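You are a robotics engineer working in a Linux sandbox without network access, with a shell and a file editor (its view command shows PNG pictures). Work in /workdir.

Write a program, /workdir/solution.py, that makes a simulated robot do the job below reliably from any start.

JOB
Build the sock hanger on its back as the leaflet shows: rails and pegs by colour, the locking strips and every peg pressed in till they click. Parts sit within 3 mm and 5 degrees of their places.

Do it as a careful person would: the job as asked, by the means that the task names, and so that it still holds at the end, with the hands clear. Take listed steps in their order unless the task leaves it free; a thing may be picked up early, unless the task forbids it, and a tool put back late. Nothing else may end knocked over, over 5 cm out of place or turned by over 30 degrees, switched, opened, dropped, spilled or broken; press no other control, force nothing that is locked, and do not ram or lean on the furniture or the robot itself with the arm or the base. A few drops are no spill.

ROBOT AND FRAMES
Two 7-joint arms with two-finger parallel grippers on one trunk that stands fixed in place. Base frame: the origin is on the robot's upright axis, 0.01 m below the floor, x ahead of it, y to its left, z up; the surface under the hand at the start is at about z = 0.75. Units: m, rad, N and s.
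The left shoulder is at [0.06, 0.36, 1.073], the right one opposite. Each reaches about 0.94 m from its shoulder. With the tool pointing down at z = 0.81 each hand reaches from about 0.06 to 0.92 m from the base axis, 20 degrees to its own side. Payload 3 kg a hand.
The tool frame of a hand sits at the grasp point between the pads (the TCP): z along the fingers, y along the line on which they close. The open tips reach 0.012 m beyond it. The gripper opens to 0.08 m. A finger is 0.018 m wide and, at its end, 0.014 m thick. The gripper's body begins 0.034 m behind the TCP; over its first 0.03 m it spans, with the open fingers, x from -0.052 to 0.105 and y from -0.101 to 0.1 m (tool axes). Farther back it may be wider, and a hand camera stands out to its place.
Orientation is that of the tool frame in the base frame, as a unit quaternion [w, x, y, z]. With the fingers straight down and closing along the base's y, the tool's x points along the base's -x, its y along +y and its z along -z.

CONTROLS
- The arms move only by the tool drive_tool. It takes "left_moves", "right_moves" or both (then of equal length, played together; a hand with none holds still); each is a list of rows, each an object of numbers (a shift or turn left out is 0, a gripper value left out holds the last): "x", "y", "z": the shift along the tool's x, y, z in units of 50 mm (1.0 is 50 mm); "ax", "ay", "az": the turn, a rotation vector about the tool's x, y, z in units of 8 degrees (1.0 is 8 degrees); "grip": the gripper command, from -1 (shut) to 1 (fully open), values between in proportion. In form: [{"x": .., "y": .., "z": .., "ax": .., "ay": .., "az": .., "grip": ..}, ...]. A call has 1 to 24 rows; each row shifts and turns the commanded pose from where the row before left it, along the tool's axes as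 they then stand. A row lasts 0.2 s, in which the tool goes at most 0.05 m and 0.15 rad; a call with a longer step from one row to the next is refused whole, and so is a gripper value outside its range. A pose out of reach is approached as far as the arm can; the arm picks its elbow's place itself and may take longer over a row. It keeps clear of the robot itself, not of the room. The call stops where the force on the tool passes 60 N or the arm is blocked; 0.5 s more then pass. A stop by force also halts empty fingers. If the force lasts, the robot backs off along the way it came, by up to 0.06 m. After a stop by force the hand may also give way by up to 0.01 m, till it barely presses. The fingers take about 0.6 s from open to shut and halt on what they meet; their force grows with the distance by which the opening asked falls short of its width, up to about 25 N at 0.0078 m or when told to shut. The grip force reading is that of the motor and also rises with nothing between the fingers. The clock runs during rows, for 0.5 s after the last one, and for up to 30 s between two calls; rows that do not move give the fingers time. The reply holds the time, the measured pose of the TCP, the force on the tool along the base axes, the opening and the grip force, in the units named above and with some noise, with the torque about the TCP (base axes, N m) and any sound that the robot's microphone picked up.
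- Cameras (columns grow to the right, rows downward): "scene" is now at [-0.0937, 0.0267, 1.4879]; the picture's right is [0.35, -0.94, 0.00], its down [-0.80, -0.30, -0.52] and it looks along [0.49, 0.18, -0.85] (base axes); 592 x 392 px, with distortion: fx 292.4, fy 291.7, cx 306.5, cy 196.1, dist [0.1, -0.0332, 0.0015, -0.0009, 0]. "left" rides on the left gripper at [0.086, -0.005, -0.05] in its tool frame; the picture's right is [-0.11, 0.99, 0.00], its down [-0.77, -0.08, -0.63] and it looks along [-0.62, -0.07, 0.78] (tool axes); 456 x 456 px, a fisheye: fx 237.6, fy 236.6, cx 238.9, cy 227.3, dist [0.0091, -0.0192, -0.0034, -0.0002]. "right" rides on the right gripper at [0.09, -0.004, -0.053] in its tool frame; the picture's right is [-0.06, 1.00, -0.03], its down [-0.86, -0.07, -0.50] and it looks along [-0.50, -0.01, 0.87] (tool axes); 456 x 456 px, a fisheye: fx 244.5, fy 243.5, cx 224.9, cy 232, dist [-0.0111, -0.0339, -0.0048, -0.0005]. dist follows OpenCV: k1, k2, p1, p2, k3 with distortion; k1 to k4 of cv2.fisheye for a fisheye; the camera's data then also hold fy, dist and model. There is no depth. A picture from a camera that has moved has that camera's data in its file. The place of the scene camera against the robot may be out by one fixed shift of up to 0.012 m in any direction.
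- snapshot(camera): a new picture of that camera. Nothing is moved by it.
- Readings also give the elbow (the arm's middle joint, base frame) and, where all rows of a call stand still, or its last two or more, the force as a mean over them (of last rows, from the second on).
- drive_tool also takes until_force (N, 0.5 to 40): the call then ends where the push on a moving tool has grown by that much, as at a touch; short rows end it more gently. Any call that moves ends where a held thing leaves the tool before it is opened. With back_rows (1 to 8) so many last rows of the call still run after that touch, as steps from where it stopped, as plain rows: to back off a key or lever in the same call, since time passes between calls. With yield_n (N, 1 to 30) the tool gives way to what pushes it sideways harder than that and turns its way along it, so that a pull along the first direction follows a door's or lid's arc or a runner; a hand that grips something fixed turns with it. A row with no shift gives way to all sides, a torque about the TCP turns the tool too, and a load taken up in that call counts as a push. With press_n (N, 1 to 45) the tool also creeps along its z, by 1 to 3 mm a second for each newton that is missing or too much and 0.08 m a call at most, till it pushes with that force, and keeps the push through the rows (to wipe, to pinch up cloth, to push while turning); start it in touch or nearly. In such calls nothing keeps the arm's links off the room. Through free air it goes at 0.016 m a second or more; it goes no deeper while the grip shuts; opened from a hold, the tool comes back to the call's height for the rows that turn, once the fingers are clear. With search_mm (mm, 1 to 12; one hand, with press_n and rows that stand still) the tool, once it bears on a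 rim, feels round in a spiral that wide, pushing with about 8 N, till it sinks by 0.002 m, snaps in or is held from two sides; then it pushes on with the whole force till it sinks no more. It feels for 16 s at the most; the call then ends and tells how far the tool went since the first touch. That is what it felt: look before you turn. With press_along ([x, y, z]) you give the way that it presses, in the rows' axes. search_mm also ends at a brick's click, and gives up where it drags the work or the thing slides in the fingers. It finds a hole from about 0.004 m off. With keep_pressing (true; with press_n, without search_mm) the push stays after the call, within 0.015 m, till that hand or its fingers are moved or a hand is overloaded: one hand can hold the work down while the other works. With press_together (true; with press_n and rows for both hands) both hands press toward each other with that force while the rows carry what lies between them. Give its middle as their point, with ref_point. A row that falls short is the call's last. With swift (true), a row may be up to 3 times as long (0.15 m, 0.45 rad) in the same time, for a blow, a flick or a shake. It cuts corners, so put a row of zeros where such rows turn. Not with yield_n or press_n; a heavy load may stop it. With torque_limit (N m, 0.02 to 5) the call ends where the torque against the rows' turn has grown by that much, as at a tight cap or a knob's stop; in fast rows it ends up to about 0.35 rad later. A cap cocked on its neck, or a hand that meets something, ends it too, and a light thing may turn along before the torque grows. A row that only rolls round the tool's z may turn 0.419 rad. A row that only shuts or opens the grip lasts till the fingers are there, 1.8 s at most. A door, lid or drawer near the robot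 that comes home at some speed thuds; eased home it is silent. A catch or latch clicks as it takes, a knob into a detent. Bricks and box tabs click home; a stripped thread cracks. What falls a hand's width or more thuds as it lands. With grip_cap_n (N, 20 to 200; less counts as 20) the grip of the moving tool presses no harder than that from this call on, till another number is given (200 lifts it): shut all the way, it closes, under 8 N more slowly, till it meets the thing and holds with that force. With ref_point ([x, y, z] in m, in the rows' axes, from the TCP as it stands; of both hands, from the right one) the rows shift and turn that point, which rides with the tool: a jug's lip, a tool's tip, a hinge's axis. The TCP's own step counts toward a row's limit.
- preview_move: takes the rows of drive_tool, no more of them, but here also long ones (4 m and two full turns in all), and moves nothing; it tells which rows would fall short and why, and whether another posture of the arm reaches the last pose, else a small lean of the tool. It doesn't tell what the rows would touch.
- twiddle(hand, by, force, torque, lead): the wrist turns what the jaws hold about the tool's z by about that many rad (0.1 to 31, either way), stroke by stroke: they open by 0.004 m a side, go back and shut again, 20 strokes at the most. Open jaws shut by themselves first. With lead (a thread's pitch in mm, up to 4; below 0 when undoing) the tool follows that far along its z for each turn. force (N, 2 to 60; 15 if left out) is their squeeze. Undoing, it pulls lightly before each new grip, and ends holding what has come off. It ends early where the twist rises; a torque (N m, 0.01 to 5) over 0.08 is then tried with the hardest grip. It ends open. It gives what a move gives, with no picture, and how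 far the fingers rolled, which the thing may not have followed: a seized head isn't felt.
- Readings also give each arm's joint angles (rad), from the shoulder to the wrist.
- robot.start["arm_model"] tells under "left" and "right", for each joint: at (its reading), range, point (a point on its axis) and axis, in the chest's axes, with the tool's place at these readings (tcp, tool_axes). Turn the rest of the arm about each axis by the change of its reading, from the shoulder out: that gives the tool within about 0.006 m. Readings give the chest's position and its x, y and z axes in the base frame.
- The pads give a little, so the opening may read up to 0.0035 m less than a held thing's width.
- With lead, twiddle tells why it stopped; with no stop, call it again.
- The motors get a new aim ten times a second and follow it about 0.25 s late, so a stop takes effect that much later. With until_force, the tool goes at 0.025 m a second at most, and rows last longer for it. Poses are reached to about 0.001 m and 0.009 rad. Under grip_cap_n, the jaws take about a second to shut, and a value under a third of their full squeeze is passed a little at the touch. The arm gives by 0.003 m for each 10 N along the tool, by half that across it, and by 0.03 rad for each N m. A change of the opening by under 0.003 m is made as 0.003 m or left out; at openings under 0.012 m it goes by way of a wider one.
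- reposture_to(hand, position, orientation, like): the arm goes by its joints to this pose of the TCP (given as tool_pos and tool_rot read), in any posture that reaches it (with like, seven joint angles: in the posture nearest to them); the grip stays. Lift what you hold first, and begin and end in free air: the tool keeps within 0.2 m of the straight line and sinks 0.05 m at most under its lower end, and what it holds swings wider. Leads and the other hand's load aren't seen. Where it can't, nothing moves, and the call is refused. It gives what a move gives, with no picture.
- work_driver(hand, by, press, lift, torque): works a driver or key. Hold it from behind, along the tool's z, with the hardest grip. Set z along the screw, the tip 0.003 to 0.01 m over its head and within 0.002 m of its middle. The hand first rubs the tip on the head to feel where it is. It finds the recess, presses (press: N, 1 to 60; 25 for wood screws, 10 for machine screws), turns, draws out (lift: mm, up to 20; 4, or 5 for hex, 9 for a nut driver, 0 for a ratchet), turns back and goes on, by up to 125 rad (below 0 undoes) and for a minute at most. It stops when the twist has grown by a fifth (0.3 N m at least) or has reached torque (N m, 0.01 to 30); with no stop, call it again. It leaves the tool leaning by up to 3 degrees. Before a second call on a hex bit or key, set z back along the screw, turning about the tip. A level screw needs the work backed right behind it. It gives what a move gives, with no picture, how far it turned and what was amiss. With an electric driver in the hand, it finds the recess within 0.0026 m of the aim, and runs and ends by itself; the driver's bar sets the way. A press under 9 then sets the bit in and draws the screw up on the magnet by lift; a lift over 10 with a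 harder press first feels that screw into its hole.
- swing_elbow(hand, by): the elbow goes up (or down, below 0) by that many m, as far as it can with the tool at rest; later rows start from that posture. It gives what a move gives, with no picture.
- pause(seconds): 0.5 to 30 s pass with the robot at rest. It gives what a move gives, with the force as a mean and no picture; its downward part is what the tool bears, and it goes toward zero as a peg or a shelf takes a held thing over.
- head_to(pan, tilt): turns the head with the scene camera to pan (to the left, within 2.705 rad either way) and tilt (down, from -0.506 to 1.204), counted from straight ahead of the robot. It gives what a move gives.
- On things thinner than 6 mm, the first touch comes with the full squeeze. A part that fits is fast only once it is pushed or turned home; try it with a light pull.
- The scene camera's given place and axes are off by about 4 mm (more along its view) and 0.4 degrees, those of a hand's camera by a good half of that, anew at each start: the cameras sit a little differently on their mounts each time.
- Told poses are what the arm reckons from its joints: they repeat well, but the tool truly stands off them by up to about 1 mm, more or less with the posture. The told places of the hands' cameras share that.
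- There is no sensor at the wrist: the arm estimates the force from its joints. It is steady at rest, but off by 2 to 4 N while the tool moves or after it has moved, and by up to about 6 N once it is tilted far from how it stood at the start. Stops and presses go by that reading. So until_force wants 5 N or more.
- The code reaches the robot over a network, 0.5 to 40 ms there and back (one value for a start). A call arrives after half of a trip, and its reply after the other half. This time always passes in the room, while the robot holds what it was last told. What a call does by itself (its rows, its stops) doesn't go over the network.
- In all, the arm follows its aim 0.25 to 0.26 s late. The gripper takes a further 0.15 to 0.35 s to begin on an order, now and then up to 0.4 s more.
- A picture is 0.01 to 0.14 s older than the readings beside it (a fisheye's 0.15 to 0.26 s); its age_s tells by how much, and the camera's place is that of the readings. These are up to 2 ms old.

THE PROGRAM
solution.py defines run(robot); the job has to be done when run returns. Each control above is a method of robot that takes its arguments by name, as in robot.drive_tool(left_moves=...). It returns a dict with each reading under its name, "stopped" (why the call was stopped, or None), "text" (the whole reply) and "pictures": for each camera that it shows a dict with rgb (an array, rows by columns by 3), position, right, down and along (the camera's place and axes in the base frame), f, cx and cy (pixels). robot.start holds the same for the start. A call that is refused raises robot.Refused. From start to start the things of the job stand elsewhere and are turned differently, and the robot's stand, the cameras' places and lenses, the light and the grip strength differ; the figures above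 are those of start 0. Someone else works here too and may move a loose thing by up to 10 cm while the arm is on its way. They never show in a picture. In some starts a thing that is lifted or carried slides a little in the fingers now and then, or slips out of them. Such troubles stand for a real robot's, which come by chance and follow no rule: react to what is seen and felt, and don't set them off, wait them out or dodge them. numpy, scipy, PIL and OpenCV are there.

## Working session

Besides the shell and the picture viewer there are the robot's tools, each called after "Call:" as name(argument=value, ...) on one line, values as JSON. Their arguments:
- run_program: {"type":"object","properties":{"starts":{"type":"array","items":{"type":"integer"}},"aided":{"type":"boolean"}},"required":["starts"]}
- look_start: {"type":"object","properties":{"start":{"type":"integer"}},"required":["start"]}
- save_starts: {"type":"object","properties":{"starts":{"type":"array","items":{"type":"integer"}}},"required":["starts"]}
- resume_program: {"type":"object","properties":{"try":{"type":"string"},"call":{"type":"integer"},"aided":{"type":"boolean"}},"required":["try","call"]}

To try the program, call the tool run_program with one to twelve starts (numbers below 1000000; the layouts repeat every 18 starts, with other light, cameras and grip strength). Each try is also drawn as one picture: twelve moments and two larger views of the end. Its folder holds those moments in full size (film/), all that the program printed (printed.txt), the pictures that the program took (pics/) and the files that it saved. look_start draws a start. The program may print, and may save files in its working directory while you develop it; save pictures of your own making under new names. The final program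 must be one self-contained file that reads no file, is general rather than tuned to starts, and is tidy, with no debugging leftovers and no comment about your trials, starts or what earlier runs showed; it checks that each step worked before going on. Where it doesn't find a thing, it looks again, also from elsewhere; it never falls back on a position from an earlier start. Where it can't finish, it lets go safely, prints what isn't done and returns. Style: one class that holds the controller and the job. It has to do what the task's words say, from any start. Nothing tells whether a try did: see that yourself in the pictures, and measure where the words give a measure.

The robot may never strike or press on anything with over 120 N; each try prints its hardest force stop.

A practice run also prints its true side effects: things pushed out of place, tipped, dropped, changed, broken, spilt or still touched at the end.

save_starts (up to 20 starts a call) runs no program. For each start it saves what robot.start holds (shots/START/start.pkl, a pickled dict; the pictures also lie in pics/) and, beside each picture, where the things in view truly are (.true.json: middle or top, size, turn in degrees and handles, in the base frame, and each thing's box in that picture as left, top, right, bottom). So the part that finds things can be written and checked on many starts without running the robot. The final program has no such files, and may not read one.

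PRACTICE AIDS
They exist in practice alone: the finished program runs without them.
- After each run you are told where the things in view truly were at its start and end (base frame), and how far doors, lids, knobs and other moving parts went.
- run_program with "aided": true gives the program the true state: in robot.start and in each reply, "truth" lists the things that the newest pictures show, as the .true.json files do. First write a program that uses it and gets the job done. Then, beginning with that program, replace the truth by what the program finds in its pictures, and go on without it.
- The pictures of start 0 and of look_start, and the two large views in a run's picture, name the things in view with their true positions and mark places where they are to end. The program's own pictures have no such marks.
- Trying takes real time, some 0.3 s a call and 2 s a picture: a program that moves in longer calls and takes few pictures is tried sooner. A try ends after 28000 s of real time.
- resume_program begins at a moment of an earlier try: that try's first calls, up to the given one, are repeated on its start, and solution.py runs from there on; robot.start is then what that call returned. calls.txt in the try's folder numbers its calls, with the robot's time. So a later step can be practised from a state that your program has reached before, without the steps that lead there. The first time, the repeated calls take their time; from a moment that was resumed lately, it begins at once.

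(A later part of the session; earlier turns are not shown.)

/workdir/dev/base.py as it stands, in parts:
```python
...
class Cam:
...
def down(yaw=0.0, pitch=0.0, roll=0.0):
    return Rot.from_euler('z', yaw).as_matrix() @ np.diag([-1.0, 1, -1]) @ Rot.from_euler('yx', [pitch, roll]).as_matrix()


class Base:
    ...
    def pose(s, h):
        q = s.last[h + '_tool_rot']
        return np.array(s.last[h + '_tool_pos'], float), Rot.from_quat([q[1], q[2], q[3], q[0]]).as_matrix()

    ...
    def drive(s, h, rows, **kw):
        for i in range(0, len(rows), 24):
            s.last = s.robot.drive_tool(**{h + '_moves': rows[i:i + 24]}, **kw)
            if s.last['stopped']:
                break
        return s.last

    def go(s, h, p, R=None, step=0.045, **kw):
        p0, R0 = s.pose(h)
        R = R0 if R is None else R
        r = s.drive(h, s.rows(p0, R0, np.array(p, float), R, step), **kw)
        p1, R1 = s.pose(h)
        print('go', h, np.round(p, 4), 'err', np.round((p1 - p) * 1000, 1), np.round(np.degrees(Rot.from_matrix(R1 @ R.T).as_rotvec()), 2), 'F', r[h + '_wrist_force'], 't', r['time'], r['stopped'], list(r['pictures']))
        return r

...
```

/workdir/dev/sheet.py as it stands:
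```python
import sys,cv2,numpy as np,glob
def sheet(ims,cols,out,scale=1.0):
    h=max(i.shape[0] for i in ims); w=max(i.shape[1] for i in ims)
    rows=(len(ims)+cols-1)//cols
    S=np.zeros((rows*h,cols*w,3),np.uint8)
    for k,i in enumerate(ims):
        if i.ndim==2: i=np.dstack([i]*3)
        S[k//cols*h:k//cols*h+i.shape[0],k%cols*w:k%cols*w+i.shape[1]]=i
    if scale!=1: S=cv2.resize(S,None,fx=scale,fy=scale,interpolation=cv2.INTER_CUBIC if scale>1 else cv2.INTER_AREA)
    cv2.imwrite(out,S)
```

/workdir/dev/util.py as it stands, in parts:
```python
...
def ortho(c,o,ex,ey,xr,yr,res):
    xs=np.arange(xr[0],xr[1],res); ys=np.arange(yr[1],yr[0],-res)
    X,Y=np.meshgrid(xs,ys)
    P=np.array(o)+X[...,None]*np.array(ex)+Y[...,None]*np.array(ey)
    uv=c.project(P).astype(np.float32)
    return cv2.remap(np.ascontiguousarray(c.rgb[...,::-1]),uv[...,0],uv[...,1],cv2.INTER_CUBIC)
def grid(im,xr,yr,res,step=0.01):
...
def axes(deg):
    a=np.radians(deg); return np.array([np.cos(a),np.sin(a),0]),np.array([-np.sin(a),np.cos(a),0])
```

Call:
run_program(starts=[0], aided=true)

```text
start 0: the program ran to its end; ended at 114 s after 130 calls; force stops 1, the hardest at 67 N; side effects: sa yellow peg2 is still touched; picture: runs/003_start0/film.png
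truly, at the start (base frame, m): hanger frame middle [0.444, 0.271, 0.764], turned -76.0 degrees; blue rail middle [0.283, 0.266, 0.757], turned 6.0 degrees; yellow rail middle [0.416, 0.62, 0.757], turned -85.0 degrees; green rail middle [0.394, 0.782, 0.757], turned 108.0 degrees; pink rail middle [0.311, 0.467, 0.757], turned -82.0 degrees; blue swivel peg middle [0.411, -0.103, 0.795], turned 29.0 degrees; blue swivel peg middle [0.468, -0.09, 0.795], turned 70.0 degrees; blue swivel peg middle [0.514, -0.025, 0.795], turned -180.0 degrees; yellow swivel peg middle [0.537, -0.13, 0.795], turned 77.0 degrees; yellow swivel peg middle [0.388, 0.001, 0.795], turned 52.0 degrees; yellow swivel peg middle [0.445, 0.014, 0.795], turned -91.0 degrees; green swivel peg middle [0.502, 0.027, 0.795], turned 25.0 degrees; green swivel peg middle [0.456, -0.038, 0.795], turned 104.0 degrees; green swivel peg middle [0.525, -0.077, 0.795], turned -5.0 degrees; pink swivel peg middle [0.399, -0.051, 0.795], turned -169.0 degrees; pink swivel peg middle [0.422, -0.155, 0.795], turned 166.0 degrees
truly, at the end (base frame, m): hanger frame middle [0.444, 0.271, 0.764], turned -76.0 degrees; blue rail middle [0.283, 0.266, 0.757], turned 6.0 degrees; yellow rail middle [0.416, 0.619, 0.757], turned -85.0 degrees; green rail middle [0.394, 0.782, 0.757], turned 108.0 degrees; pink rail middle [0.311, 0.467, 0.757], turned -82.0 degrees; blue swivel peg middle [0.411, -0.103, 0.795], turned 29.0 degrees; blue swivel peg middle [0.468, -0.09, 0.795], turned 70.0 degrees; blue swivel peg middle [0.514, -0.025, 0.795], turned -180.0 degrees; yellow swivel peg middle [0.537, -0.13, 0.795], turned 77.0 degrees; yellow swivel peg middle [0.388, 0.001, 0.795], turned 52.0 degrees; yellow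 swivel peg middle [0.445, 0.099, 0.907], turned 0.0 degrees; green swivel peg middle [0.502, 0.027, 0.795], turned 25.0 degrees; green swivel peg middle [0.456, -0.038, 0.795], turned 104.0 degrees; green swivel peg middle [0.525, -0.077, 0.795], turned -5.0 degrees; pink swivel peg middle [0.399, -0.051, 0.795], turned -169.0 degrees; pink swivel peg middle [0.422, -0.155, 0.795], turned 166.0 degrees
.52, 0.4, -0.077, 2.55, 0.175, 0.197, -0.674]
left_elbow: [0.2289, 0.464, 1.332]
right_tool_pos: [0.6054, -0.1382, 1.0086]
right_tool_rot: [0.0, 0.0, 1.0, 0.0]
right_wrist_force: [-1.3, -1.0, 0.1]
right_moment: [0.06, -0.11, 0.02]
right_finger_gap: 0.0801
right_grasp_force: 0.1
right_joint angles: [0.29, 0.185, 0.099, 1.998, -0.023, 0.96, 0.401]
right_elbow: [0.1912, -0.3121, 1.3679]
left joints allow a turn about the tool's z of: [4.014, -3.491]
chest position: [-0.0, 0.0001, 1.0728]
chest axes: [[1.0, 0.0, 0.0001], [0.0, 1.0, 0.0], [-0.0001, 0.0, 1.0]]
head pan, tilt: [0.363, 1.023]
stopped in row 2 (left hand): the force on the tool changed by as much as was asked; the commanded pose now lies on the row's line, as far along as the tool got
grip left 0.035 0.0355 0.0 [0.3, 1.1, -0.6] 78.6 None
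go left [0.416 0.62  0.83 ] err [ 0.2  0.4 -0.7] [0.21 0.35 0.04] F [0.4, 0.7, -1.4] t 79.5 None []
go left [0.5  0.45 0.9 ] err [0.2 0.6 1.6] [-0.16  0.   -0.03] F [-0.2, 1.9, -1.5] t 82.6 None []
go left [0.45 0.45 0.95] err [-0.3 -0.3 -0.3] [-0.08 -0.41 -0.21] F [2.6, 1.5, -1.2] t 84.6 None []
go right [0.445 0.014 0.9  ] err [-0.4  0.2  0. ] [-0.23 -0.23  0.2 ] F [-1.9, -1.6, -1.4] t 86.3 None []
grip right 0.035 0.035 0.0 [-2.1, -1.4, -1.8] 88.8 None
go right [0.445 0.014 0.86 ] err [ 0.7  0.8 -0.4] [-0.11  0.   -0.15] F [-1.7, -0.9, -0.4] t 89.5 None []
go right [0.445 0.014 0.818] err [ 0.2 -0.2 -0.1] [0.12 0.23 0.31] F [-1.8, -0.9, -0.5] t 92.0 None []
grip right 0 0.0128 24.8 [-1.3, -0.8, -0.3] 94.2 None
go right [0.445 0.014 0.84 ] err [0.8 0.5 0.3] [0.23 0.11 0.31] F [-2.0, -0.9, -0.7] t 96.7 None []
go right [0.445 0.014 0.93 ] err [-0.4 -0.6  0.2] [ 0.12  0.23 -0.26] F [-3.3, -1.3, -1.2] t 98.8 None []
go right [0.445 0.1   0.93 ] err [-0.6 -0.2  0. ] [-0.23 -0.34  0.2 ] F [-1.0, -1.3, -1.2] t 100.8 None []
grip left 0.08 0.0799 0.0 [0.6, 0.5, 0.1] 102.9 None
go left [0.4632 0.203  0.9365] err [0.  1.4 1.3] [-0.11 -0.06 -0.19] F [-1.4, 3.8, 0.0] t 104.6 None []
go left [0.459  0.1434 0.9207] err [ 8.4 29.6 11. ] [-4.9  -0.41  0.65] F [0.7, 3.2, 0.8] t 106.7 stopped in row 2 (right hand): the force on the tool passed its limit at 67 N (the readings are from after the stop) (hand on the other arm); the commanded pose is now the measured one []
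go right [0.445 0.1   0.93 ] err [ 0.3  0.7 -0.1] [ 0.04 -0.11  0.06] F [-0.8, -0.7, -0.2] t 109.4 None []
go right [0.445 0.1   0.93 ] err [-0.2 -0.1  0. ] [-0.   -0.16  0.05] F [-1.9, -0.7, -1.0] t 112.2 None []
```

```bash
cd /workdir; cut -c1-200 runs/003*/printed.txt | head -80
```

```text
go left [0.45 0.27 0.85] err [ 0.4  0.2 -0.4] [0.   0.   0.26] F [0.3, 1.1, -0.6] t 1.9 None []
arrive [0.4504, 0.2702, 0.8496] [0.0, -0.122, 0.993, 0.0] [0.3, 1.1, -0.6] [0.061, 0.045, 0.162, 2.726, -0.019, 0.37, 0.485] 1.9
pause [0.4504, 0.2701, 0.8499] [0.0, -0.121, 0.993, 0.0] [0.5, 1.2, -0.3] [0.061, 0.045, 0.162, 2.726, -0.019, 0.37, 0.482] 2.9
pause [0.4504, 0.2701, 0.8499] [0.0, -0.121, 0.993, 0.0] [0.4, 1.4, -0.3] [0.061, 0.045, 0.162, 2.726, -0.019, 0.37, 0.482] 3.9
zero [0.4504, 0.2701, 0.8499] [0.0, -0.121, 0.993, 0.0] [0.4, 1.2, -0.2] [0.061, 0.045, 0.162, 2.726, -0.019, 0.37, 0.482] 4.7
zero [0.4504, 0.2701, 0.8499] [0.0, -0.121, 0.993, 0.0] [0.4, 1.3, -0.3] [0.061, 0.045, 0.162, 2.726, -0.019, 0.37, 0.482] 5.4
zero [0.4504, 0.2701, 0.8499] [0.0, -0.121, 0.993, 0.0] [0.5, 1.2, -0.3] [0.061, 0.045, 0.162, 2.726, -0.019, 0.37, 0.482] 6.1
go left [0.45 0.27 0.85] err [ 0.4  0.1 -0.1] [0.   0.   0.14] F [0.4, 1.3, -0.4] t 6.8 None []
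go left [0.45 0.27 0.85] err [-0.7 -0.4  0.1] [ 0.    0.   -0.43] F [0.4, 0.5, -1.0] t 7.5 None []
go left [0.45 0.27 0.85] err [0.2 0.  0. ] [0.   0.   0.14] F [-0.5, 1.6, -1.6] t 8.2 None []
go left [0.45 0.27 0.85] err [ 0.1 -0.1  0. ] [0.   0.   0.14] F [-0.5, 1.7, -1.6] t 8.9 None []
x+0.2 [0.4502, 0.2699, 0.85] [0.0, -0.121, 0.993, 0.0] [-0.6, 1.7, -1.5] [0.061, 0.045, 0.162, 2.726, -0.019, 0.37, 0.482] 9.6
x+0.2 [0.4502, 0.27, 0.85] [0.0, -0.121, 0.993, 0.0] [-0.4, 1.6, -1.6] [0.061, 0.045, 0.162, 2.726, -0.019, 0.37, 0.482] 10.3
x+0.2 [0.4495, 0.2697, 0.8499] [0.0, -0.121, 0.993, 0.0] [-0.4, 1.4, -0.7] [0.061, 0.044, 0.162, 2.73, -0.017, 0.37, 0.483] 11.1
x+0.2 [0.4495, 0.2697, 0.8499] [0.0, -0.121, 0.993, 0.0] [-0.3, 1.3, -0.8] [0.061, 0.044, 0.162, 2.73, -0.017, 0.37, 0.483] 11.8
x+0.2 [0.4495, 0.2697, 0.8499] [0.0, -0.121, 0.993, 0.0] [-0.3, 1.3, -0.8] [0.061, 0.044, 0.162, 2.73, -0.017, 0.37, 0.483] 12.5
x+0.2 [0.4495, 0.2697, 0.8499] [0.0, -0.121, 0.993, 0.0] [-0.2, 1.2, -0.8] [0.061, 0.044, 0.162, 2.73, -0.017, 0.37, 0.483] 13.2
y+0.2 [0.4489, 0.2706, 0.8499] [0.0, -0.121, 0.993, 0.0] [0.4, 1.6, -0.5] [0.059, 0.042, 0.162, 2.731, -0.017, 0.368, 0.48] 13.9
y+0.2 [0.4489, 0.2706, 0.8499] [0.0, -0.121, 0.993, 0.0] [0.4, 1.8, -0.5] [0.059, 0.042, 0.162, 2.731, -0.017, 0.368, 0.48] 14.6
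y+0.2 [0.4489, 0.2706, 0.8499] [0.0, -0.121, 0.993, 0.0] [0.4, 1.7, -0.6] [0.059, 0.042, 0.162, 2.731, -0.017, 0.368, 0.48] 15.3
y+0.2 [0.4489, 0.2706, 0.8499] [0.0, -0.121, 0.993, 0.0] [0.5, 1.8, -0.5] [0.059, 0.042, 0.162, 2.731, -0.017, 0.368, 0.48] 16.1
y+0.2 [0.4489, 0.2706, 0.8499] [0.0, -0.121, 0.993, 0.0] [0.5, 1.7, -0.5] [0.059, 0.042, 0.162, 2.731, -0.017, 0.368, 0.48] 16.8
y+0.2 [0.4487, 0.2715, 0.8498] [0.0, -0.121, 0.993, 0.0] [0.6, 0.7, -1.2] [0.059, 0.042, 0.161, 2.733, -0.017, 0.368, 0.476] 17.5
y-0.2 [0.4487, 0.2715, 0.8498] [0.0, -0.121, 0.993, 0.0] [0.6, 0.6, -1.2] [0.059, 0.042, 0.161, 2.733, -0.017, 0.368, 0.478] 18.2
y-0.2 [0.449, 0.2705, 0.85] [0.0, -0.12, 0.993, 0.0] [0.8, 1.0, -0.9] [0.061, 0.042, 0.162, 2.731, -0.017, 0.37, 0.48] 18.9
y-0.2 [0.449, 0.2706, 0.85] [0.0, -0.121, 0.993, 0.0] [0.8, 1.1, -0.8] [0.059, 0.042, 0.162, 2.731, -0.017, 0.368, 0.48] 19.6
y-0.2 [0.449, 0.2706, 0.85] [0.0, -0.121, 0.993, 0.0] [0.8, 1.0, -0.8] [0.059, 0.042, 0.162, 2.731, -0.017, 0.368, 0.48] 20.3
y-0.2 [0.449, 0.2706, 0.85] [0.0, -0.121, 0.993, 0.0] [0.9, 1.1, -0.9] [0.059, 0.042, 0.162, 2.731, -0.017, 0.368, 0.48] 21.0
y-0.2 [0.449, 0.2706, 0.85] [0.0, -0.121, 0.993, 0.0] [0.8, 1.0, -0.9] [0.059, 0.042, 0.162, 2.731, -0.017, 0.368, 0.48] 21.8
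az+0.1 [0.449, 0.2706, 0.85] [0.0, -0.121, 0.993, 0.0] [0.9, 1.0, -0.9] [0.059, 0.042, 0.162, 2.731, -0.017, 0.368, 0.48] 22.5
az+0.1 [0.449, 0.2706, 0.85] [0.0, -0.121, 0.993, 0.0] [0.9, 1.1, -0.9] [0.059, 0.042, 0.162, 2.731, -0.017, 0.368, 0.48] 23.2
az+0.1 [0.4493, 0.2695, 0.8498] [0.0, -0.116, 0.993, 0.0] [0.0, -0.3, -0.9] [0.061, 0.044, 0.162, 2.73, -0.019, 0.37, 0.473] 23.9
az+0.1 [0.4493, 0.2695, 0.8498] [0.0, -0.117, 0.993, 0.0] [-0.1, -0.2, -0.9] [0.061, 0.044, 0.162, 2.73, -0.017, 0.37, 0.475] 24.6
az+0.1 [0.4493, 0.2695, 0.8498] [0.0, -0.117, 0.993, 0.0] [-0.1, -0.3, -0.8] [0.061, 0.044, 0.162, 2.73, -0.017, 0.37, 0.475] 25.3
az-0.1 [0.4493, 0.2695, 0.8498] [0.0, -0.117, 0.993, 0.0] [-0.1, -0.3, -0.9] [0.061, 0.044, 0.162, 2.73, -0.017, 0.37, 0.475] 26.0
az-0.1 [0.4493, 0.2695, 0.8498] [0.0, -0.117, 0.993, 0.0] [-0.1, -0.4, -0.9] [0.061, 0.044, 0.162, 2.73, -0.017, 0.37, 0.475] 26.7
az-0.1 [0.4493, 0.2695, 0.8498] [0.0, -0.117, 0.993, 0.0] [0.0, -0.3, -0.8] [0.061, 0.044, 0.162, 2.73, -0.017, 0.37, 0.475] 27.4
az-0.1 [0.4493, 0.2695, 0.8498] [0.0, -0.121, 0.993, 0.0] [-0.1, 0.7, -0.7] [0.061, 0.044, 0.162, 2.73, -0.017, 0.37, 0.483] 28.2
az-0.1 [0.4493, 0.2695, 0.8498] [0.0, -0.121, 0.993, 0.0] [-0.1, 0.7, -0.6] [0.061, 0.044, 0.162, 2.73, -0.017, 0.37, 0.483] 28.9
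go left [0.4491 0.294  0.915 ] err [-0.6  0.2  0.4] [ 0.22 -0.07 -0.42] F [0.4, 1.9, -0.2] t 30.2 None []
go left [0.4129 0.2822 0.8736] err [-0.2 -0.6  0.1] [0.01 0.05 0.28] F [1.0, 1.0, -1.1] t 32.3 None []
go left [0.4207 0.2711 0.8955] err [ 0.   0.2 -0.2] [-0.33  0.08  0.15] F [1.8, 2.1, -1.6] t 35.0 None []
go left [0.4307 0.2416 0.8936] err [0.1 0.7 0.3] [ 0.27 -0.01  0.26] F [0.9, 2.2, 0.4] t 37.8 None []
go left [0.4298 0.2672 0.8317] err [-0.1 -0.8 -0.8] [-0.12 -0.18 -0.12] F [-0.2, -0.4, -0.2] t 39.9 None []
go left [0.45   0.289  0.8769] err [-0.1  0.6  0.3] [0.01 0.39 0.15] F [1.0, 0.6, -0.7] t 45.0 None []
go left [0.457  0.3006 0.8936] err [-0.5 -0.4  0. ] [ 0.07  0.01 -0.  ] F [0.7, 0.4, -0.1] t 47.8 None []
go left [0.4582 0.275  0.8317] err [ 0.5 -0.6  0.1] [ 0.17 -0.18  0.02] F [0.4, 0.4, -0.7] t 49.7 None []
go left [0.416 0.62  0.88 ] err [ 1.3 -0.6  0.2] [0.11 0.   0.04] F [-0.1, -0.1, 0.1] t 54.2 None []
grip left 0.035 0.0355 0.1 [0.6, -0.7, -0.5] 57.5 None
go left [0.416 0.62  0.8  ] err [-1.   0.1 -0.1] [0.11 0.12 0.04] F [1.8, 1.2, -0.6] t 58.4 None []
go left [0.416 0.62  0.764] err [ 0.7 -0.3  0.5] [ 0.11  0.12 -0.07] F [0.3, -0.1, -0.2] t 60.7 None []
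grip left 0 0.0165 24.8 [0.5, -0.1, -0.1] 63.1 None
go left [0.416 0.62  0.8  ] err [-0.5  0.1 -0.8] [-0.34 -0.13 -0.07] F [1.0, 0.8, -1.7] t 65.4 None []
go left [0.435 0.308 0.81 ] err [0.5 0.2 0.1] [-0.11 -0.01  0.14] F [0.5, 1.7, -0.6] t 68.3 None []
go left [0.435 0.308 0.795] err [0.2 0.3 0. ] [ 0.01 -0.11  0.14] F [0.3, 1.1, -0.4] t 70.0 None []
go left [0.435 0.308 0.82 ] err [-0.4 -0.8 -0.4] [0.   0.   0.01] F [1.1, 0.9, -1.5] t 71.8 None []
go left [0.416 0.62  0.82 ] err [2.3 1.2 1. ] [ 0.35 -0.1  -0.53] F [1.5, 2.0, -0.5] t 73.9 None []
go left [0.416 0.62  0.76 ] err [ 0.  -1.   4.5] [-0.22 -0.12  0.04] F [-0.7, 0.5, 1.2] t 77.1 stopped in row 2 (left hand): the force on the tool changed by as much as was asked; the commanded pose n
time: 77.1
left_tool_pos: [0.416, 0.619, 0.7645]
left_tool_rot: [0.001, -0.044, 0.999, -0.002]
left_wrist_force: [-0.7, 0.5, 1.2]
left_moment: [-0.06, -0.18, -0.08]
left_finger_gap: 0.0165
left_grasp_force: 25.1
left_joint angles: [-0.52, 0.4, -0.077, 2.55, 0.175, 0.197, -0.674]
left_elbow: [0.2289, 0.464, 1.332]
right_tool_pos: [0.6054, -0.1382, 1.0086]
right_tool_rot: [0.0, 0.0, 1.0, 0.0]
right_wrist_force: [-1.3, -1.0, 0.1]
right_moment: [0.06, -0.11, 0.02]
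right_finger_gap: 0.0801
right_grasp_force: 0.1
right_joint angles: [0.29, 0.185, 0.099, 1.998, -0.023, 0.96, 0.401]
right_elbow: [0.1912, -0.3121, 1.3679]
left joints allow a turn about the tool's z of: [4.014, -3.491]
chest position: [-0.0, 0.0001, 1.0728]
chest axes: [[1.0, 0.0, 0.0001], [0.0, 1.0, 0.0], [-0.0001, 0.0, 1.0]]
head pan, tilt: [0.363, 1.023]
stopped in row 2 (left hand): the force on the tool changed by as much as was asked; the commanded pose now lies on the row's line, as far along as the tool got
```

```bash
cd /workdir; python3 -c "
import sys; sys.path.insert(0,'dev')
from util import *
L=pickle.load(open('runs/003_start0/log.pkl','rb'))
print([(i,l[0]) for i,l in enumerate(L)])
im=lambda i:L[i][2]['pictures'][L[i][1]]['rgb'][::-1,::-1,::-1]
sheet([im(i) for i in (9,11,14,17,19,21,22,24,26)],3,'tmp/a.png',1.2)
"
```

```text
[(0, 'frame'), (1, 'frame'), (2, 'frame'), (3, 'frame'), (4, 'frame'), (5, 'frame'), (6, 'frame'), (7, 'frame'), (8, 'rail'), (9, 'rail'), (10, 'rail'), (11, 'rail'), (12, 'rail'), (13, 'rail'), (14, 'rail'), (15, 'strip'), (16, 'peg'), (17, 'peg'), (18, 'peg'), (19, 'peg'), (20, 'peg'), (21, 'peg'), (22, 'peg'), (23, 'pegside'), (24, 'pegside'), (25, 'pegside'), (26, 'pegside'), (27, '')]
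```

View /workdir/tmp/a.png

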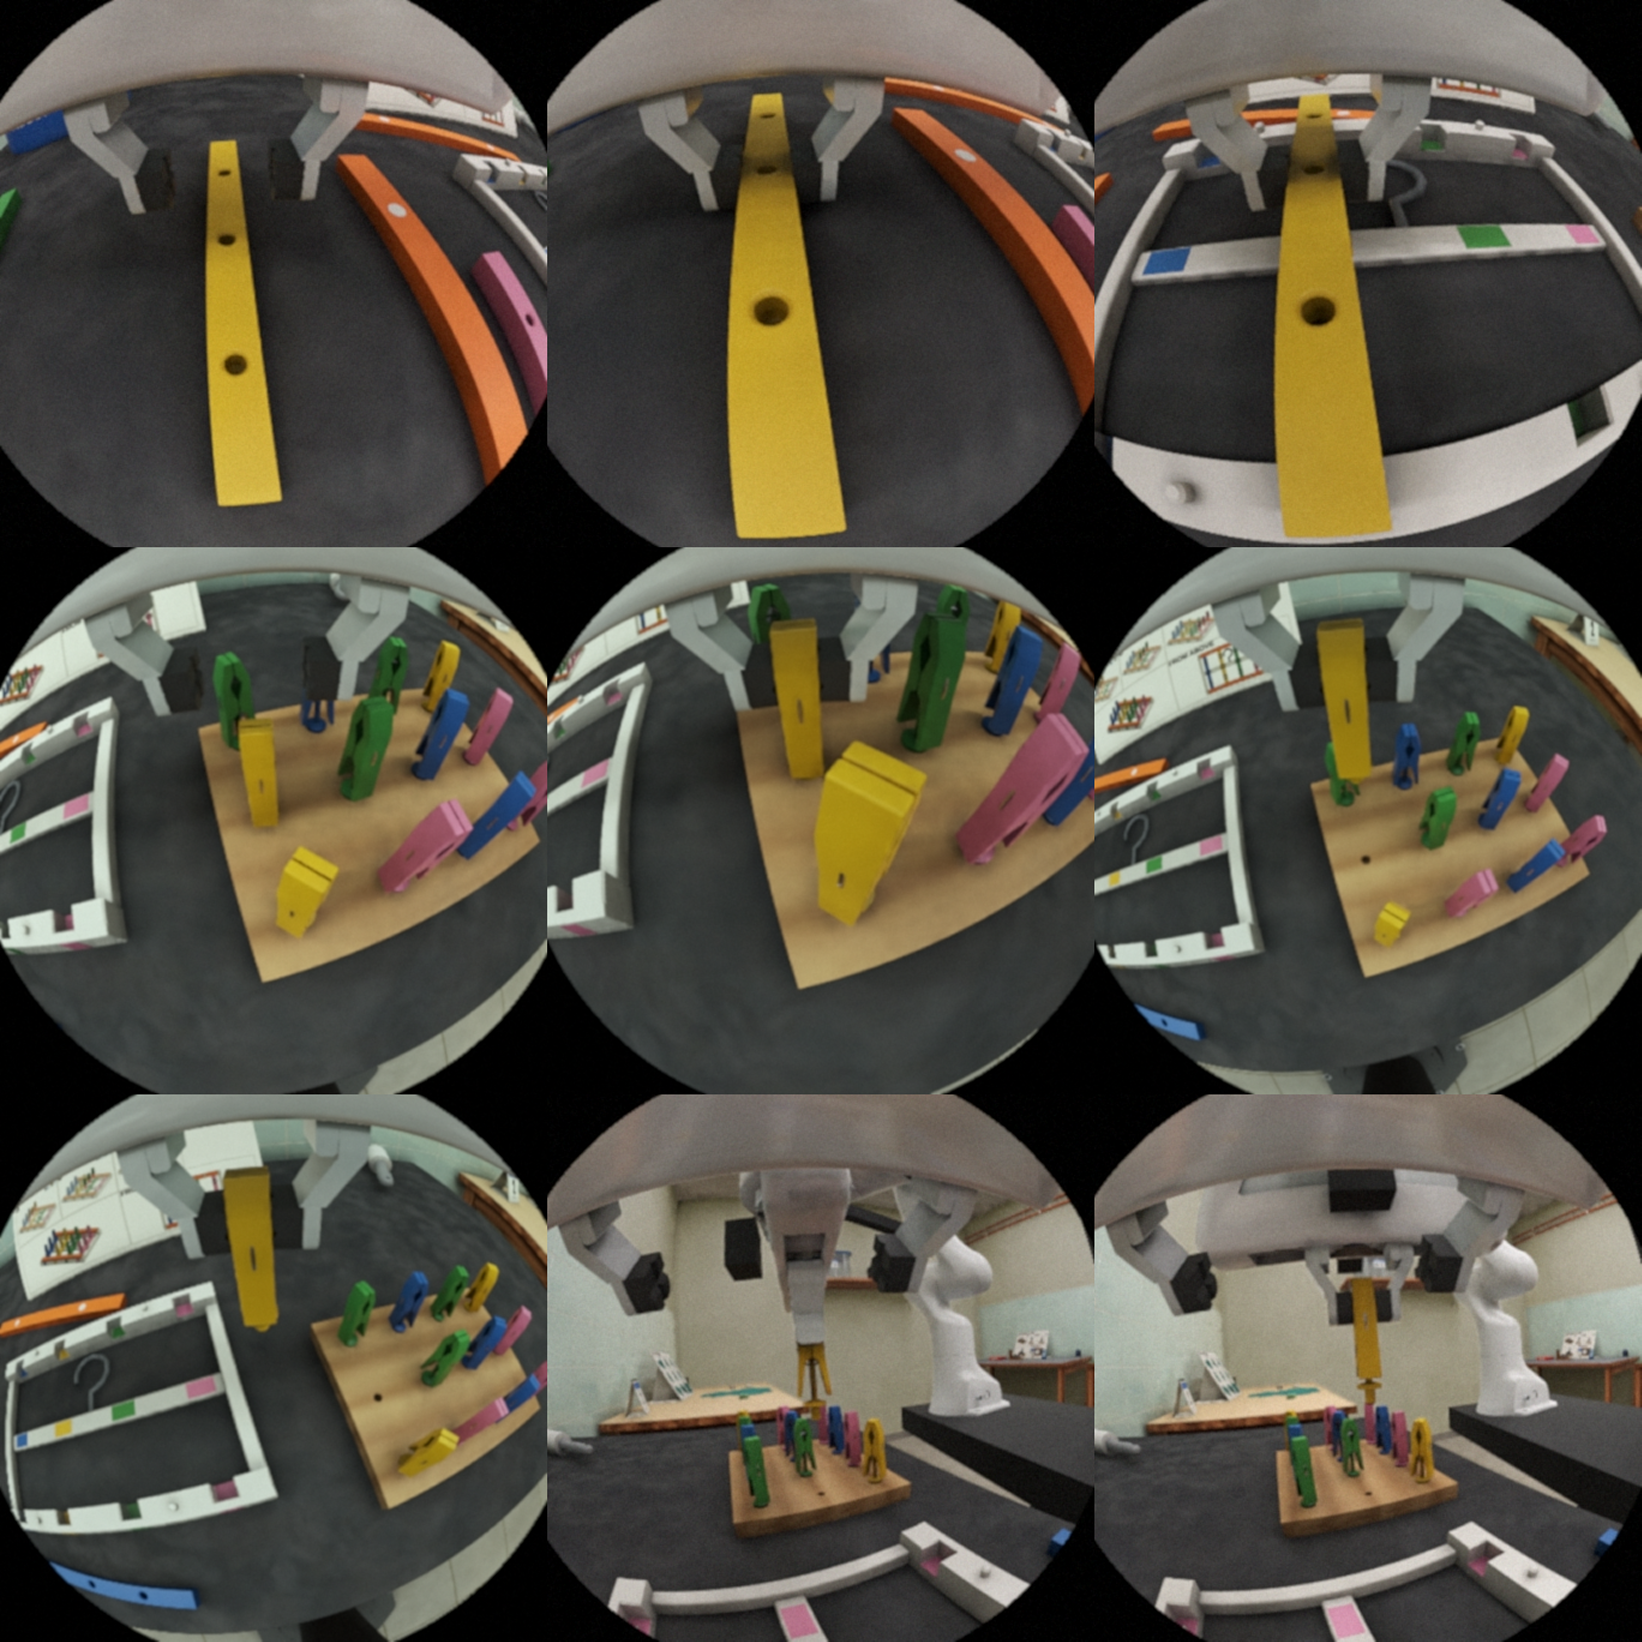

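```bash
cd /workdir; python3 -c "
import sys; sys.path.insert(0,'dev')
from util import *
L=pickle.load(open('runs/003_start0/log.pkl','rb'))
C=[Cam(l[2]['pictures'][l[1]]) for l in L]
L2=pickle.load(open('runs/002_start0/log.pkl','rb'))
C2=[Cam(l[2]['pictures'][l[1]]) for l in L2]
k=1.066; Z=np.array([0,0,1.])
xr=(-.018,.018);yr=(-.042,.042); res=0.0001
def g(im): return np.clip(255*(im/255.)**0.7,0,255).astype(np.uint8)
ims=[grid(g(ortho(C[i],[0.445,0.099,0.907],np.array([-1,0,0])*k,Z*k,xr,yr,res)),xr,yr,res,0.005) for i in (24,26)]
ims.append(grid(g(ortho(C2[19],[0.399,-0.051,0.795],axes(-169)[1]*k,Z*k,xr,yr,res)),xr,yr,res,0.005))
o=np.array([0.399,-0.051,0.795])+axes(-169)[0]*0.0064
ims.append(grid(g(ortho(C2[19],o,axes(-169)[1]*k,Z*k,xr,yr,res)),xr,yr,res,0.005))
ims.append(grid(g(ortho(C[22],[0.445,0.099,0.907],np.array([0,-1,0])*k,Z*k,xr,yr,res)),xr,yr,res,0.005))
sheet(ims,5,'tmp/a.png')
xr=(-.14,.14);yr=(-.016,.016); res=0.00016
ims=[grid(ortho(C[i],[0.416,0.62,0.7642],axes(5)[0]*k,axes(5)[1]*k,xr,yr,res),xr,yr,res,0.01) for i in (8,9)]
ims+=[grid(ortho(C[i],[0.5975,0.4016,z],axes(87.6)[0]*k,axes(87.6)[1]*k,xr,yr,res),xr,yr,res,0.01) for i,z in ((15,0.762),(3,0.762))]
ims+=[grid(ortho(C[i],[0.369,0.518,z],axes(9.5)[0]*k,axes(9.5)[1]*k,xr,yr,res),xr,yr,res,0.01) for i,z in ((8,0.762),)]
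sheet(ims,1,'tmp/b.png')
"
```

```text
(no output)
```

View /workdir/tmp/a.png

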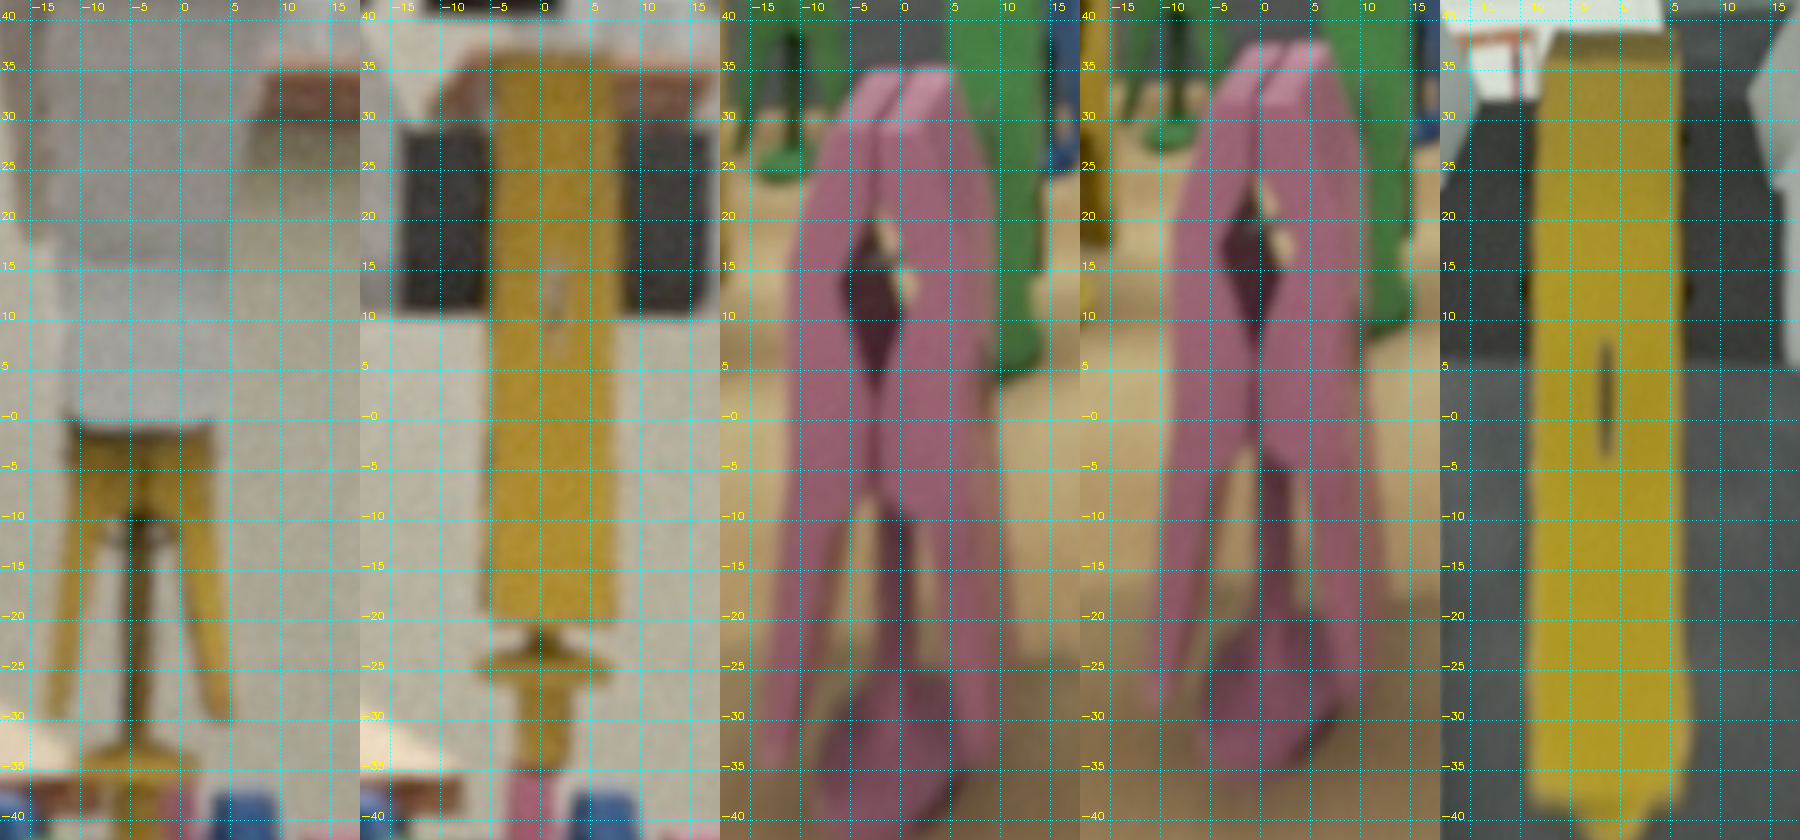

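View /workdir/tmp/b.png

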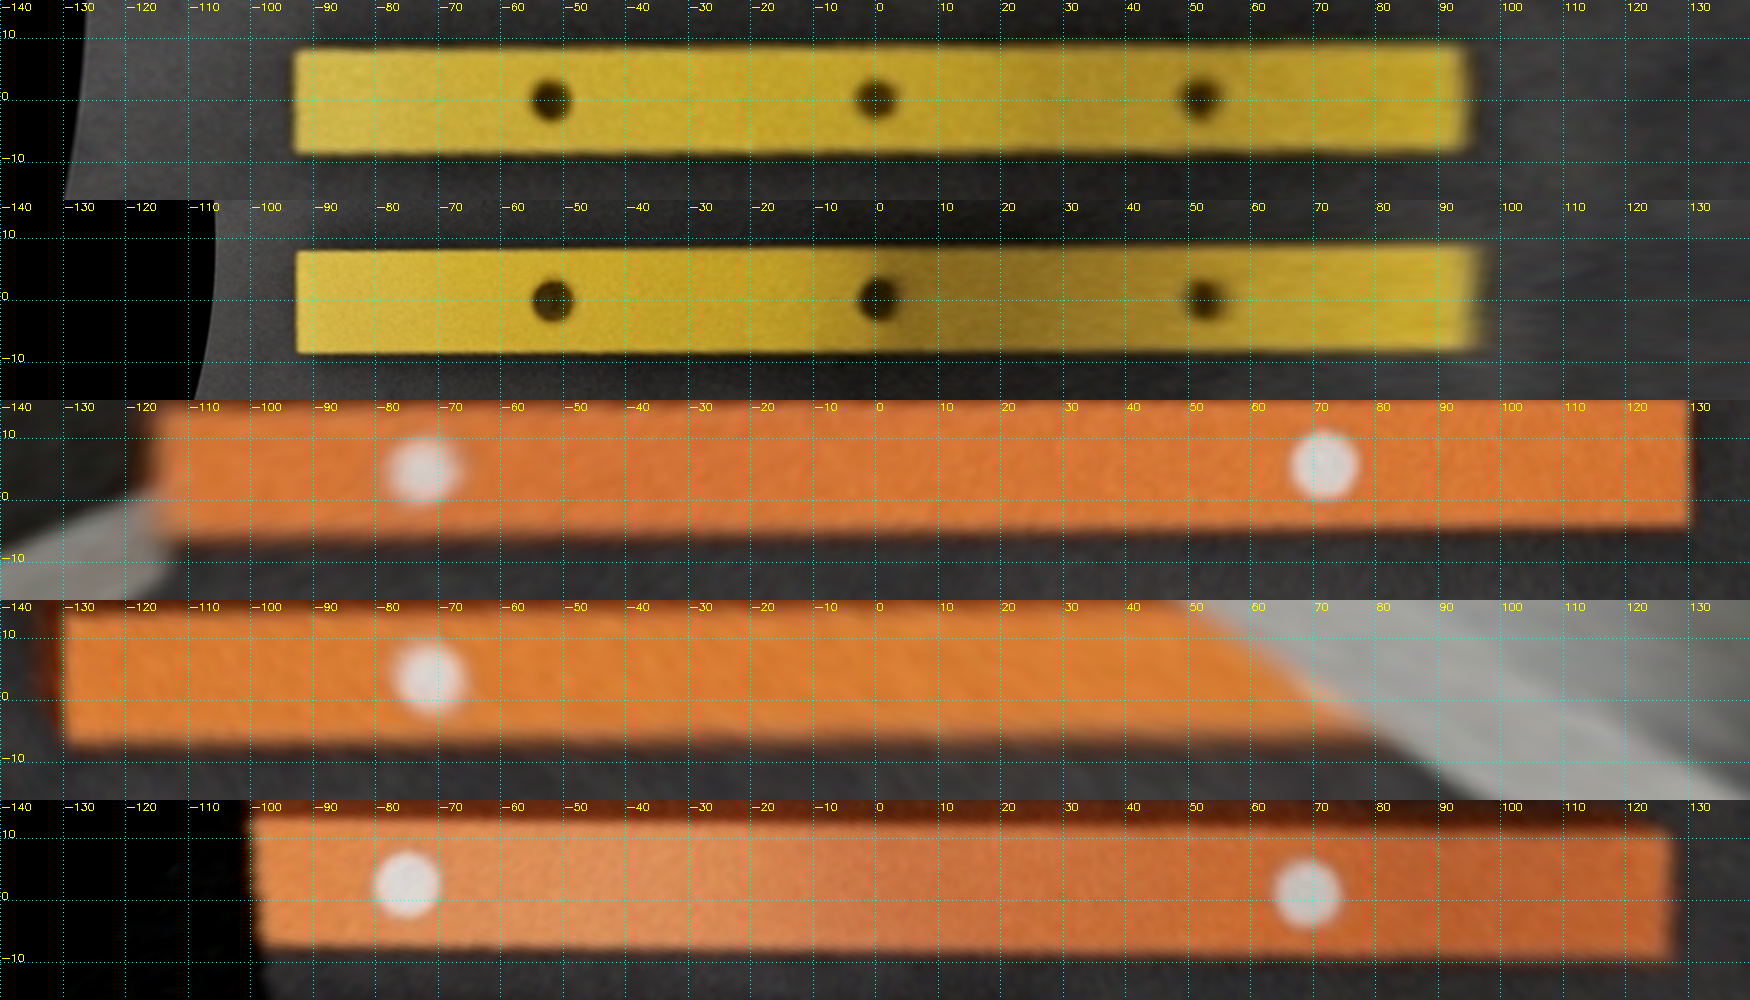

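```bash
cd /workdir; cat > dev/ex3.py <<'E'

def run(robot):
    s = Base(robot)
    h = 'left'
    P = np.array([0.65, 0.17, 0.88]); R = down(0.5)
    def show(tag):
        p, M = s.pose(h)
        print(tag, np.round(R.T @ (p - P) * 1000, 2), np.round(np.degrees(Rot.from_matrix(R.T @ M).as_rotvec()), 2), s.last[h + '_wrist_force'], s.last['time'])
    s.go(h, P, R); show('arrive')
    s.drive(h, [{}]); show('zero')
    for i in range(12):
        s.drive(h, [{'y': 0.005}, {}]); show('y+0.25')
    for i in range(8):
        s.drive(h, [{'y': -0.005}, {}]); show('y-0.25')
    for i in range(4):
        s.drive(h, [{'x': 0.02}, {}]); show('x+1')
    for i in range(4):
        s.drive(h, [{'x': -0.02}, {}]); show('x-1')
    for i in range(8):
        s.drive(h, [{'az': 0.0625}, {'x': 0.4}, {'az': -0.0625}, {'x': -0.4}, {}]); show('loop .1745')
    for i in range(8):
        s.drive(h, [{'az': 0.0625 / 4}, {}]); show('az+.125')
    for i in range(6):
        s.drive(h, [{'y': 0.005, 'z': 0.2}, {'z': -0.2}, {}]); show('y+.25 with z')
    for i in range(6):
        s.drive(h, [{'y': 0.005}, {}], ref_point=[0, 0, 0.05]); show('y+.25 ref')
    for i in range(8):
        Rn = R @ Rot.from_euler('z', 0.12 * i, degrees=True).as_matrix()
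        q = Rot.from_matrix(Rn).as_quat()
        try:
            s.last = robot.reposture_to(hand=h, position=[float(v) for v in P + R @ [0, 0.00025 * i, 0]], orientation=[float(v) for v in (q[3], q[0], q[1], q[2])], like=s.last[h + '_joint angles'])
        except robot.Refused as e:
            print('refused', e)
        show('repost %.2f %.2f' % (0.25 * i, 0.12 * i)); print(s.last[h + '_joint angles'])
        s.drive(h, [{'z': 0.2}, {}]); show('   down 10')
        s.drive(h, [{'z': -0.2}, {}]); show('   up 10')
    print(robot.preview_move(left_moves=[{'x': -8}]))
    print(robot.preview_move(left_moves=[{'x': -1}]))
    print(robot.preview_move(left_moves=[{'az': 30}]))
E
cat dev/base.py dev/ex3.py > solution.py
```

```text
(no output)
```

Call:
run_program(starts=[18])

```text
start 18: the program ran to its end; ended at 80 s after 85 calls; force stops 0; side effects: none; picture: runs/004_start18/film.png
truly, at the start (base frame, m): hanger frame middle [0.444, 0.271, 0.764], turned -76.0 degrees; blue rail middle [0.283, 0.266, 0.757], turned 6.0 degrees; yellow rail middle [0.416, 0.62, 0.757], turned -85.0 degrees; green rail middle [0.394, 0.782, 0.757], turned 108.0 degrees; pink rail middle [0.311, 0.467, 0.757], turned -82.0 degrees; blue swivel peg middle [0.411, -0.103, 0.795], turned 29.0 degrees; blue swivel peg middle [0.468, -0.09, 0.795], turned 70.0 degrees; blue swivel peg middle [0.514, -0.025, 0.795], turned -180.0 degrees; yellow swivel peg middle [0.537, -0.13, 0.795], turned 77.0 degrees; yellow swivel peg middle [0.388, 0.001, 0.795], turned 52.0 degrees; yellow swivel peg middle [0.445, 0.014, 0.795], turned -91.0 degrees; green swivel peg middle [0.502, 0.027, 0.795], turned 25.0 degrees; green swivel peg middle [0.456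, -0.038, 0.795], turned 104.0 degrees; green swivel peg middle [0.525, -0.077, 0.795], turned -5.0 degrees; pink swivel peg middle [0.399, -0.051, 0.795], turned -169.0 degrees; pink swivel peg middle [0.422, -0.155, 0.795], turned 166.0 degrees
truly, at the end (base frame, m): hanger frame middle [0.444, 0.271, 0.764], turned -76.0 degrees; blue rail middle [0.283, 0.266, 0.757], turned 6.0 degrees; yellow rail middle [0.416, 0.62, 0.757], turned -85.0 degrees; green rail middle [0.394, 0.782, 0.757], turned 108.0 degrees; pink rail middle [0.311, 0.467, 0.757], turned -82.0 degrees; blue swivel peg middle [0.411, -0.103, 0.795], turned 29.0 degrees; blue swivel peg middle [0.468, -0.09, 0.795], turned 70.0 degrees; blue swivel peg middle [0.514, -0.025, 0.795], turned -180.0 degrees; yellow swivel peg middle [0.537, -0.13, 0.795], turned 77.0 degrees; yellow swivel peg middle [0.388, 0.001, 0.795], turned 52.0 degrees; yellow swivel peg middle [0.445, 0.014, 0.795], turned -91.0 degrees; green swivel peg middle [0.502, 0.027, 0.795], turned 25.0 degrees; green swivel peg middle [0.456, -0.038, 0.795], turned 104.0 degrees; green swivel peg middle [0.525, -0.077, 0.795], turned -5.0 degrees; pink swivel peg middle [0.399, -0.051, 0.795], turned -169.0 degrees; pink swivel peg middle [0.422, -0.155, 0.795], turned 166.0 degrees
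 61.0
   up 10 [ 0.36 -0.03  0.3 ] [ 0.03 -0.11  0.05] [-0.3, 0.6, -0.5] 61.9
repost 0.25 0.12 [ 0.32 -0.17  0.1 ] [ 0.03 -0.11  0.05] [-0.2, 0.5, -0.1] 62.6
[0.201, 0.466, 0.117, 1.951, -0.08, 0.728, 0.862]
   down 10 [ 0.18  0.1  10.4 ] [ 0.03 -0.11  0.16] [-0.6, 0.1, 0.3] 63.5
   up 10 [0.44 0.24 0.4 ] [ 0.03 -0.11  0.05] [-0.2, 0.5, 0.5] 64.4
repost 0.50 0.24 [0.35 0.19 0.4 ] [ 0.03 -0.11  0.05] [0.0, 0.5, 0.5] 65.2
[0.201, 0.466, 0.115, 1.953, -0.079, 0.726, 0.862]
   down 10 [ 0.17  0.32 10.2 ] [ 0.03 -0.11  0.16] [-0.7, -0.2, 0.4] 66.0
   up 10 [0.17 0.32 0.6 ] [ 0.03 -0.11  0.05] [-0.1, 0.2, -0.6] 67.0
repost 0.75 0.36 [0.17 0.32 0.6 ] [ 0.03 -0.11  0.05] [-0.1, 0.5, -0.7] 67.7
[0.201, 0.466, 0.115, 1.953, -0.079, 0.726, 0.86]
   down 10 [0.33 0.86 9.9 ] [ 0.03 -0.11  0.16] [0.1, -1.0, 0.6] 68.6
   up 10 [0.02 0.58 0.3 ] [ 0.03 -0.11  0.05] [-0.1, -0.6, -0.3] 69.5
repost 1.00 0.48 [0.02 0.58 0.3 ] [ 0.03 -0.11  0.63] [-0.3, 0.1, 0.4] 70.2
[0.201, 0.464, 0.115, 1.955, -0.079, 0.726, 0.852]
   down 10 [ 0.08  1.52 10.3 ] [ 0.03 -0.11  0.52] [-1.7, 0.3, 0.4] 71.1
   up 10 [ 0.24  0.81 -0.2 ] [ 0.03 -0.11  0.63] [0.0, -0.1, -0.5] 72.0
repost 1.25 0.60 [0.28 0.95 0.  ] [ 0.03 -0.11  0.63] [0.1, 0.0, -0.4] 72.7
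[0.201, 0.463, 0.115, 1.955, -0.079, 0.726, 0.852]
   down 10 [ 0.44  1.49 10.3 ] [ 0.03 -0.11  0.63] [-0.8, -0.5, 1.3] 73.6
   up 10 [0.08 1.52 0.  ] [ 0.03 -0.11  0.52] [-0.4, -1.5, 0.0] 74.5
repost 1.50 0.72 [0.08 1.52 0.1 ] [ 0.03 -0.11  0.52] [-0.3, -1.5, -0.1] 75.2
[0.201, 0.463, 0.113, 1.957, -0.077, 0.726, 0.85]
   down 10 [ 0.22  1.26 10.4 ] [ 0.03 -0.11  0.52] [0.0, -0.1, 0.6] 76.1
   up 10 [0.13 1.44 0.2 ] [ 0.03 -0.11  0.52] [-0.6, -1.3, -0.3] 77.0
repost 1.75 0.84 [0.13 1.44 0.3 ] [ 0.03 -0.11  0.52] [-0.5, -1.3, -0.3] 77.7
[0.202, 0.463, 0.113, 1.957, -0.077, 0.726, 0.85]
   down 10 [ 0.11  1.88 10.2 ] [ 0.03 -0.11  0.63] [-0.6, -1.0, 0.3] 78.6
   up 10 [0.21 1.71 0.1 ] [ 0.03 -0.11  0.52] [-0.1, -1.0, -0.4] 79.5
{'stopped': None, 'text': 'left hand would fall short: row 1 (row 1: the arm is stretched; short by 0.157 m and 0.0 rad; no clear posture reaches the last pose from here)', 'left hand would fall short': 'row 1 (row 1: the arm is stretched; short by 0.157 m and 0.0 rad; no clear posture reaches the last pose from here)', 'pictures': {}}
{'stopped': None, 'text': 'every row is in reach', 'every row is in reach': '', 'pictures': {}}
{'stopped': None, 'text': 'every row is in reach', 'every row is in reach': '', 'pictures': {}}
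```

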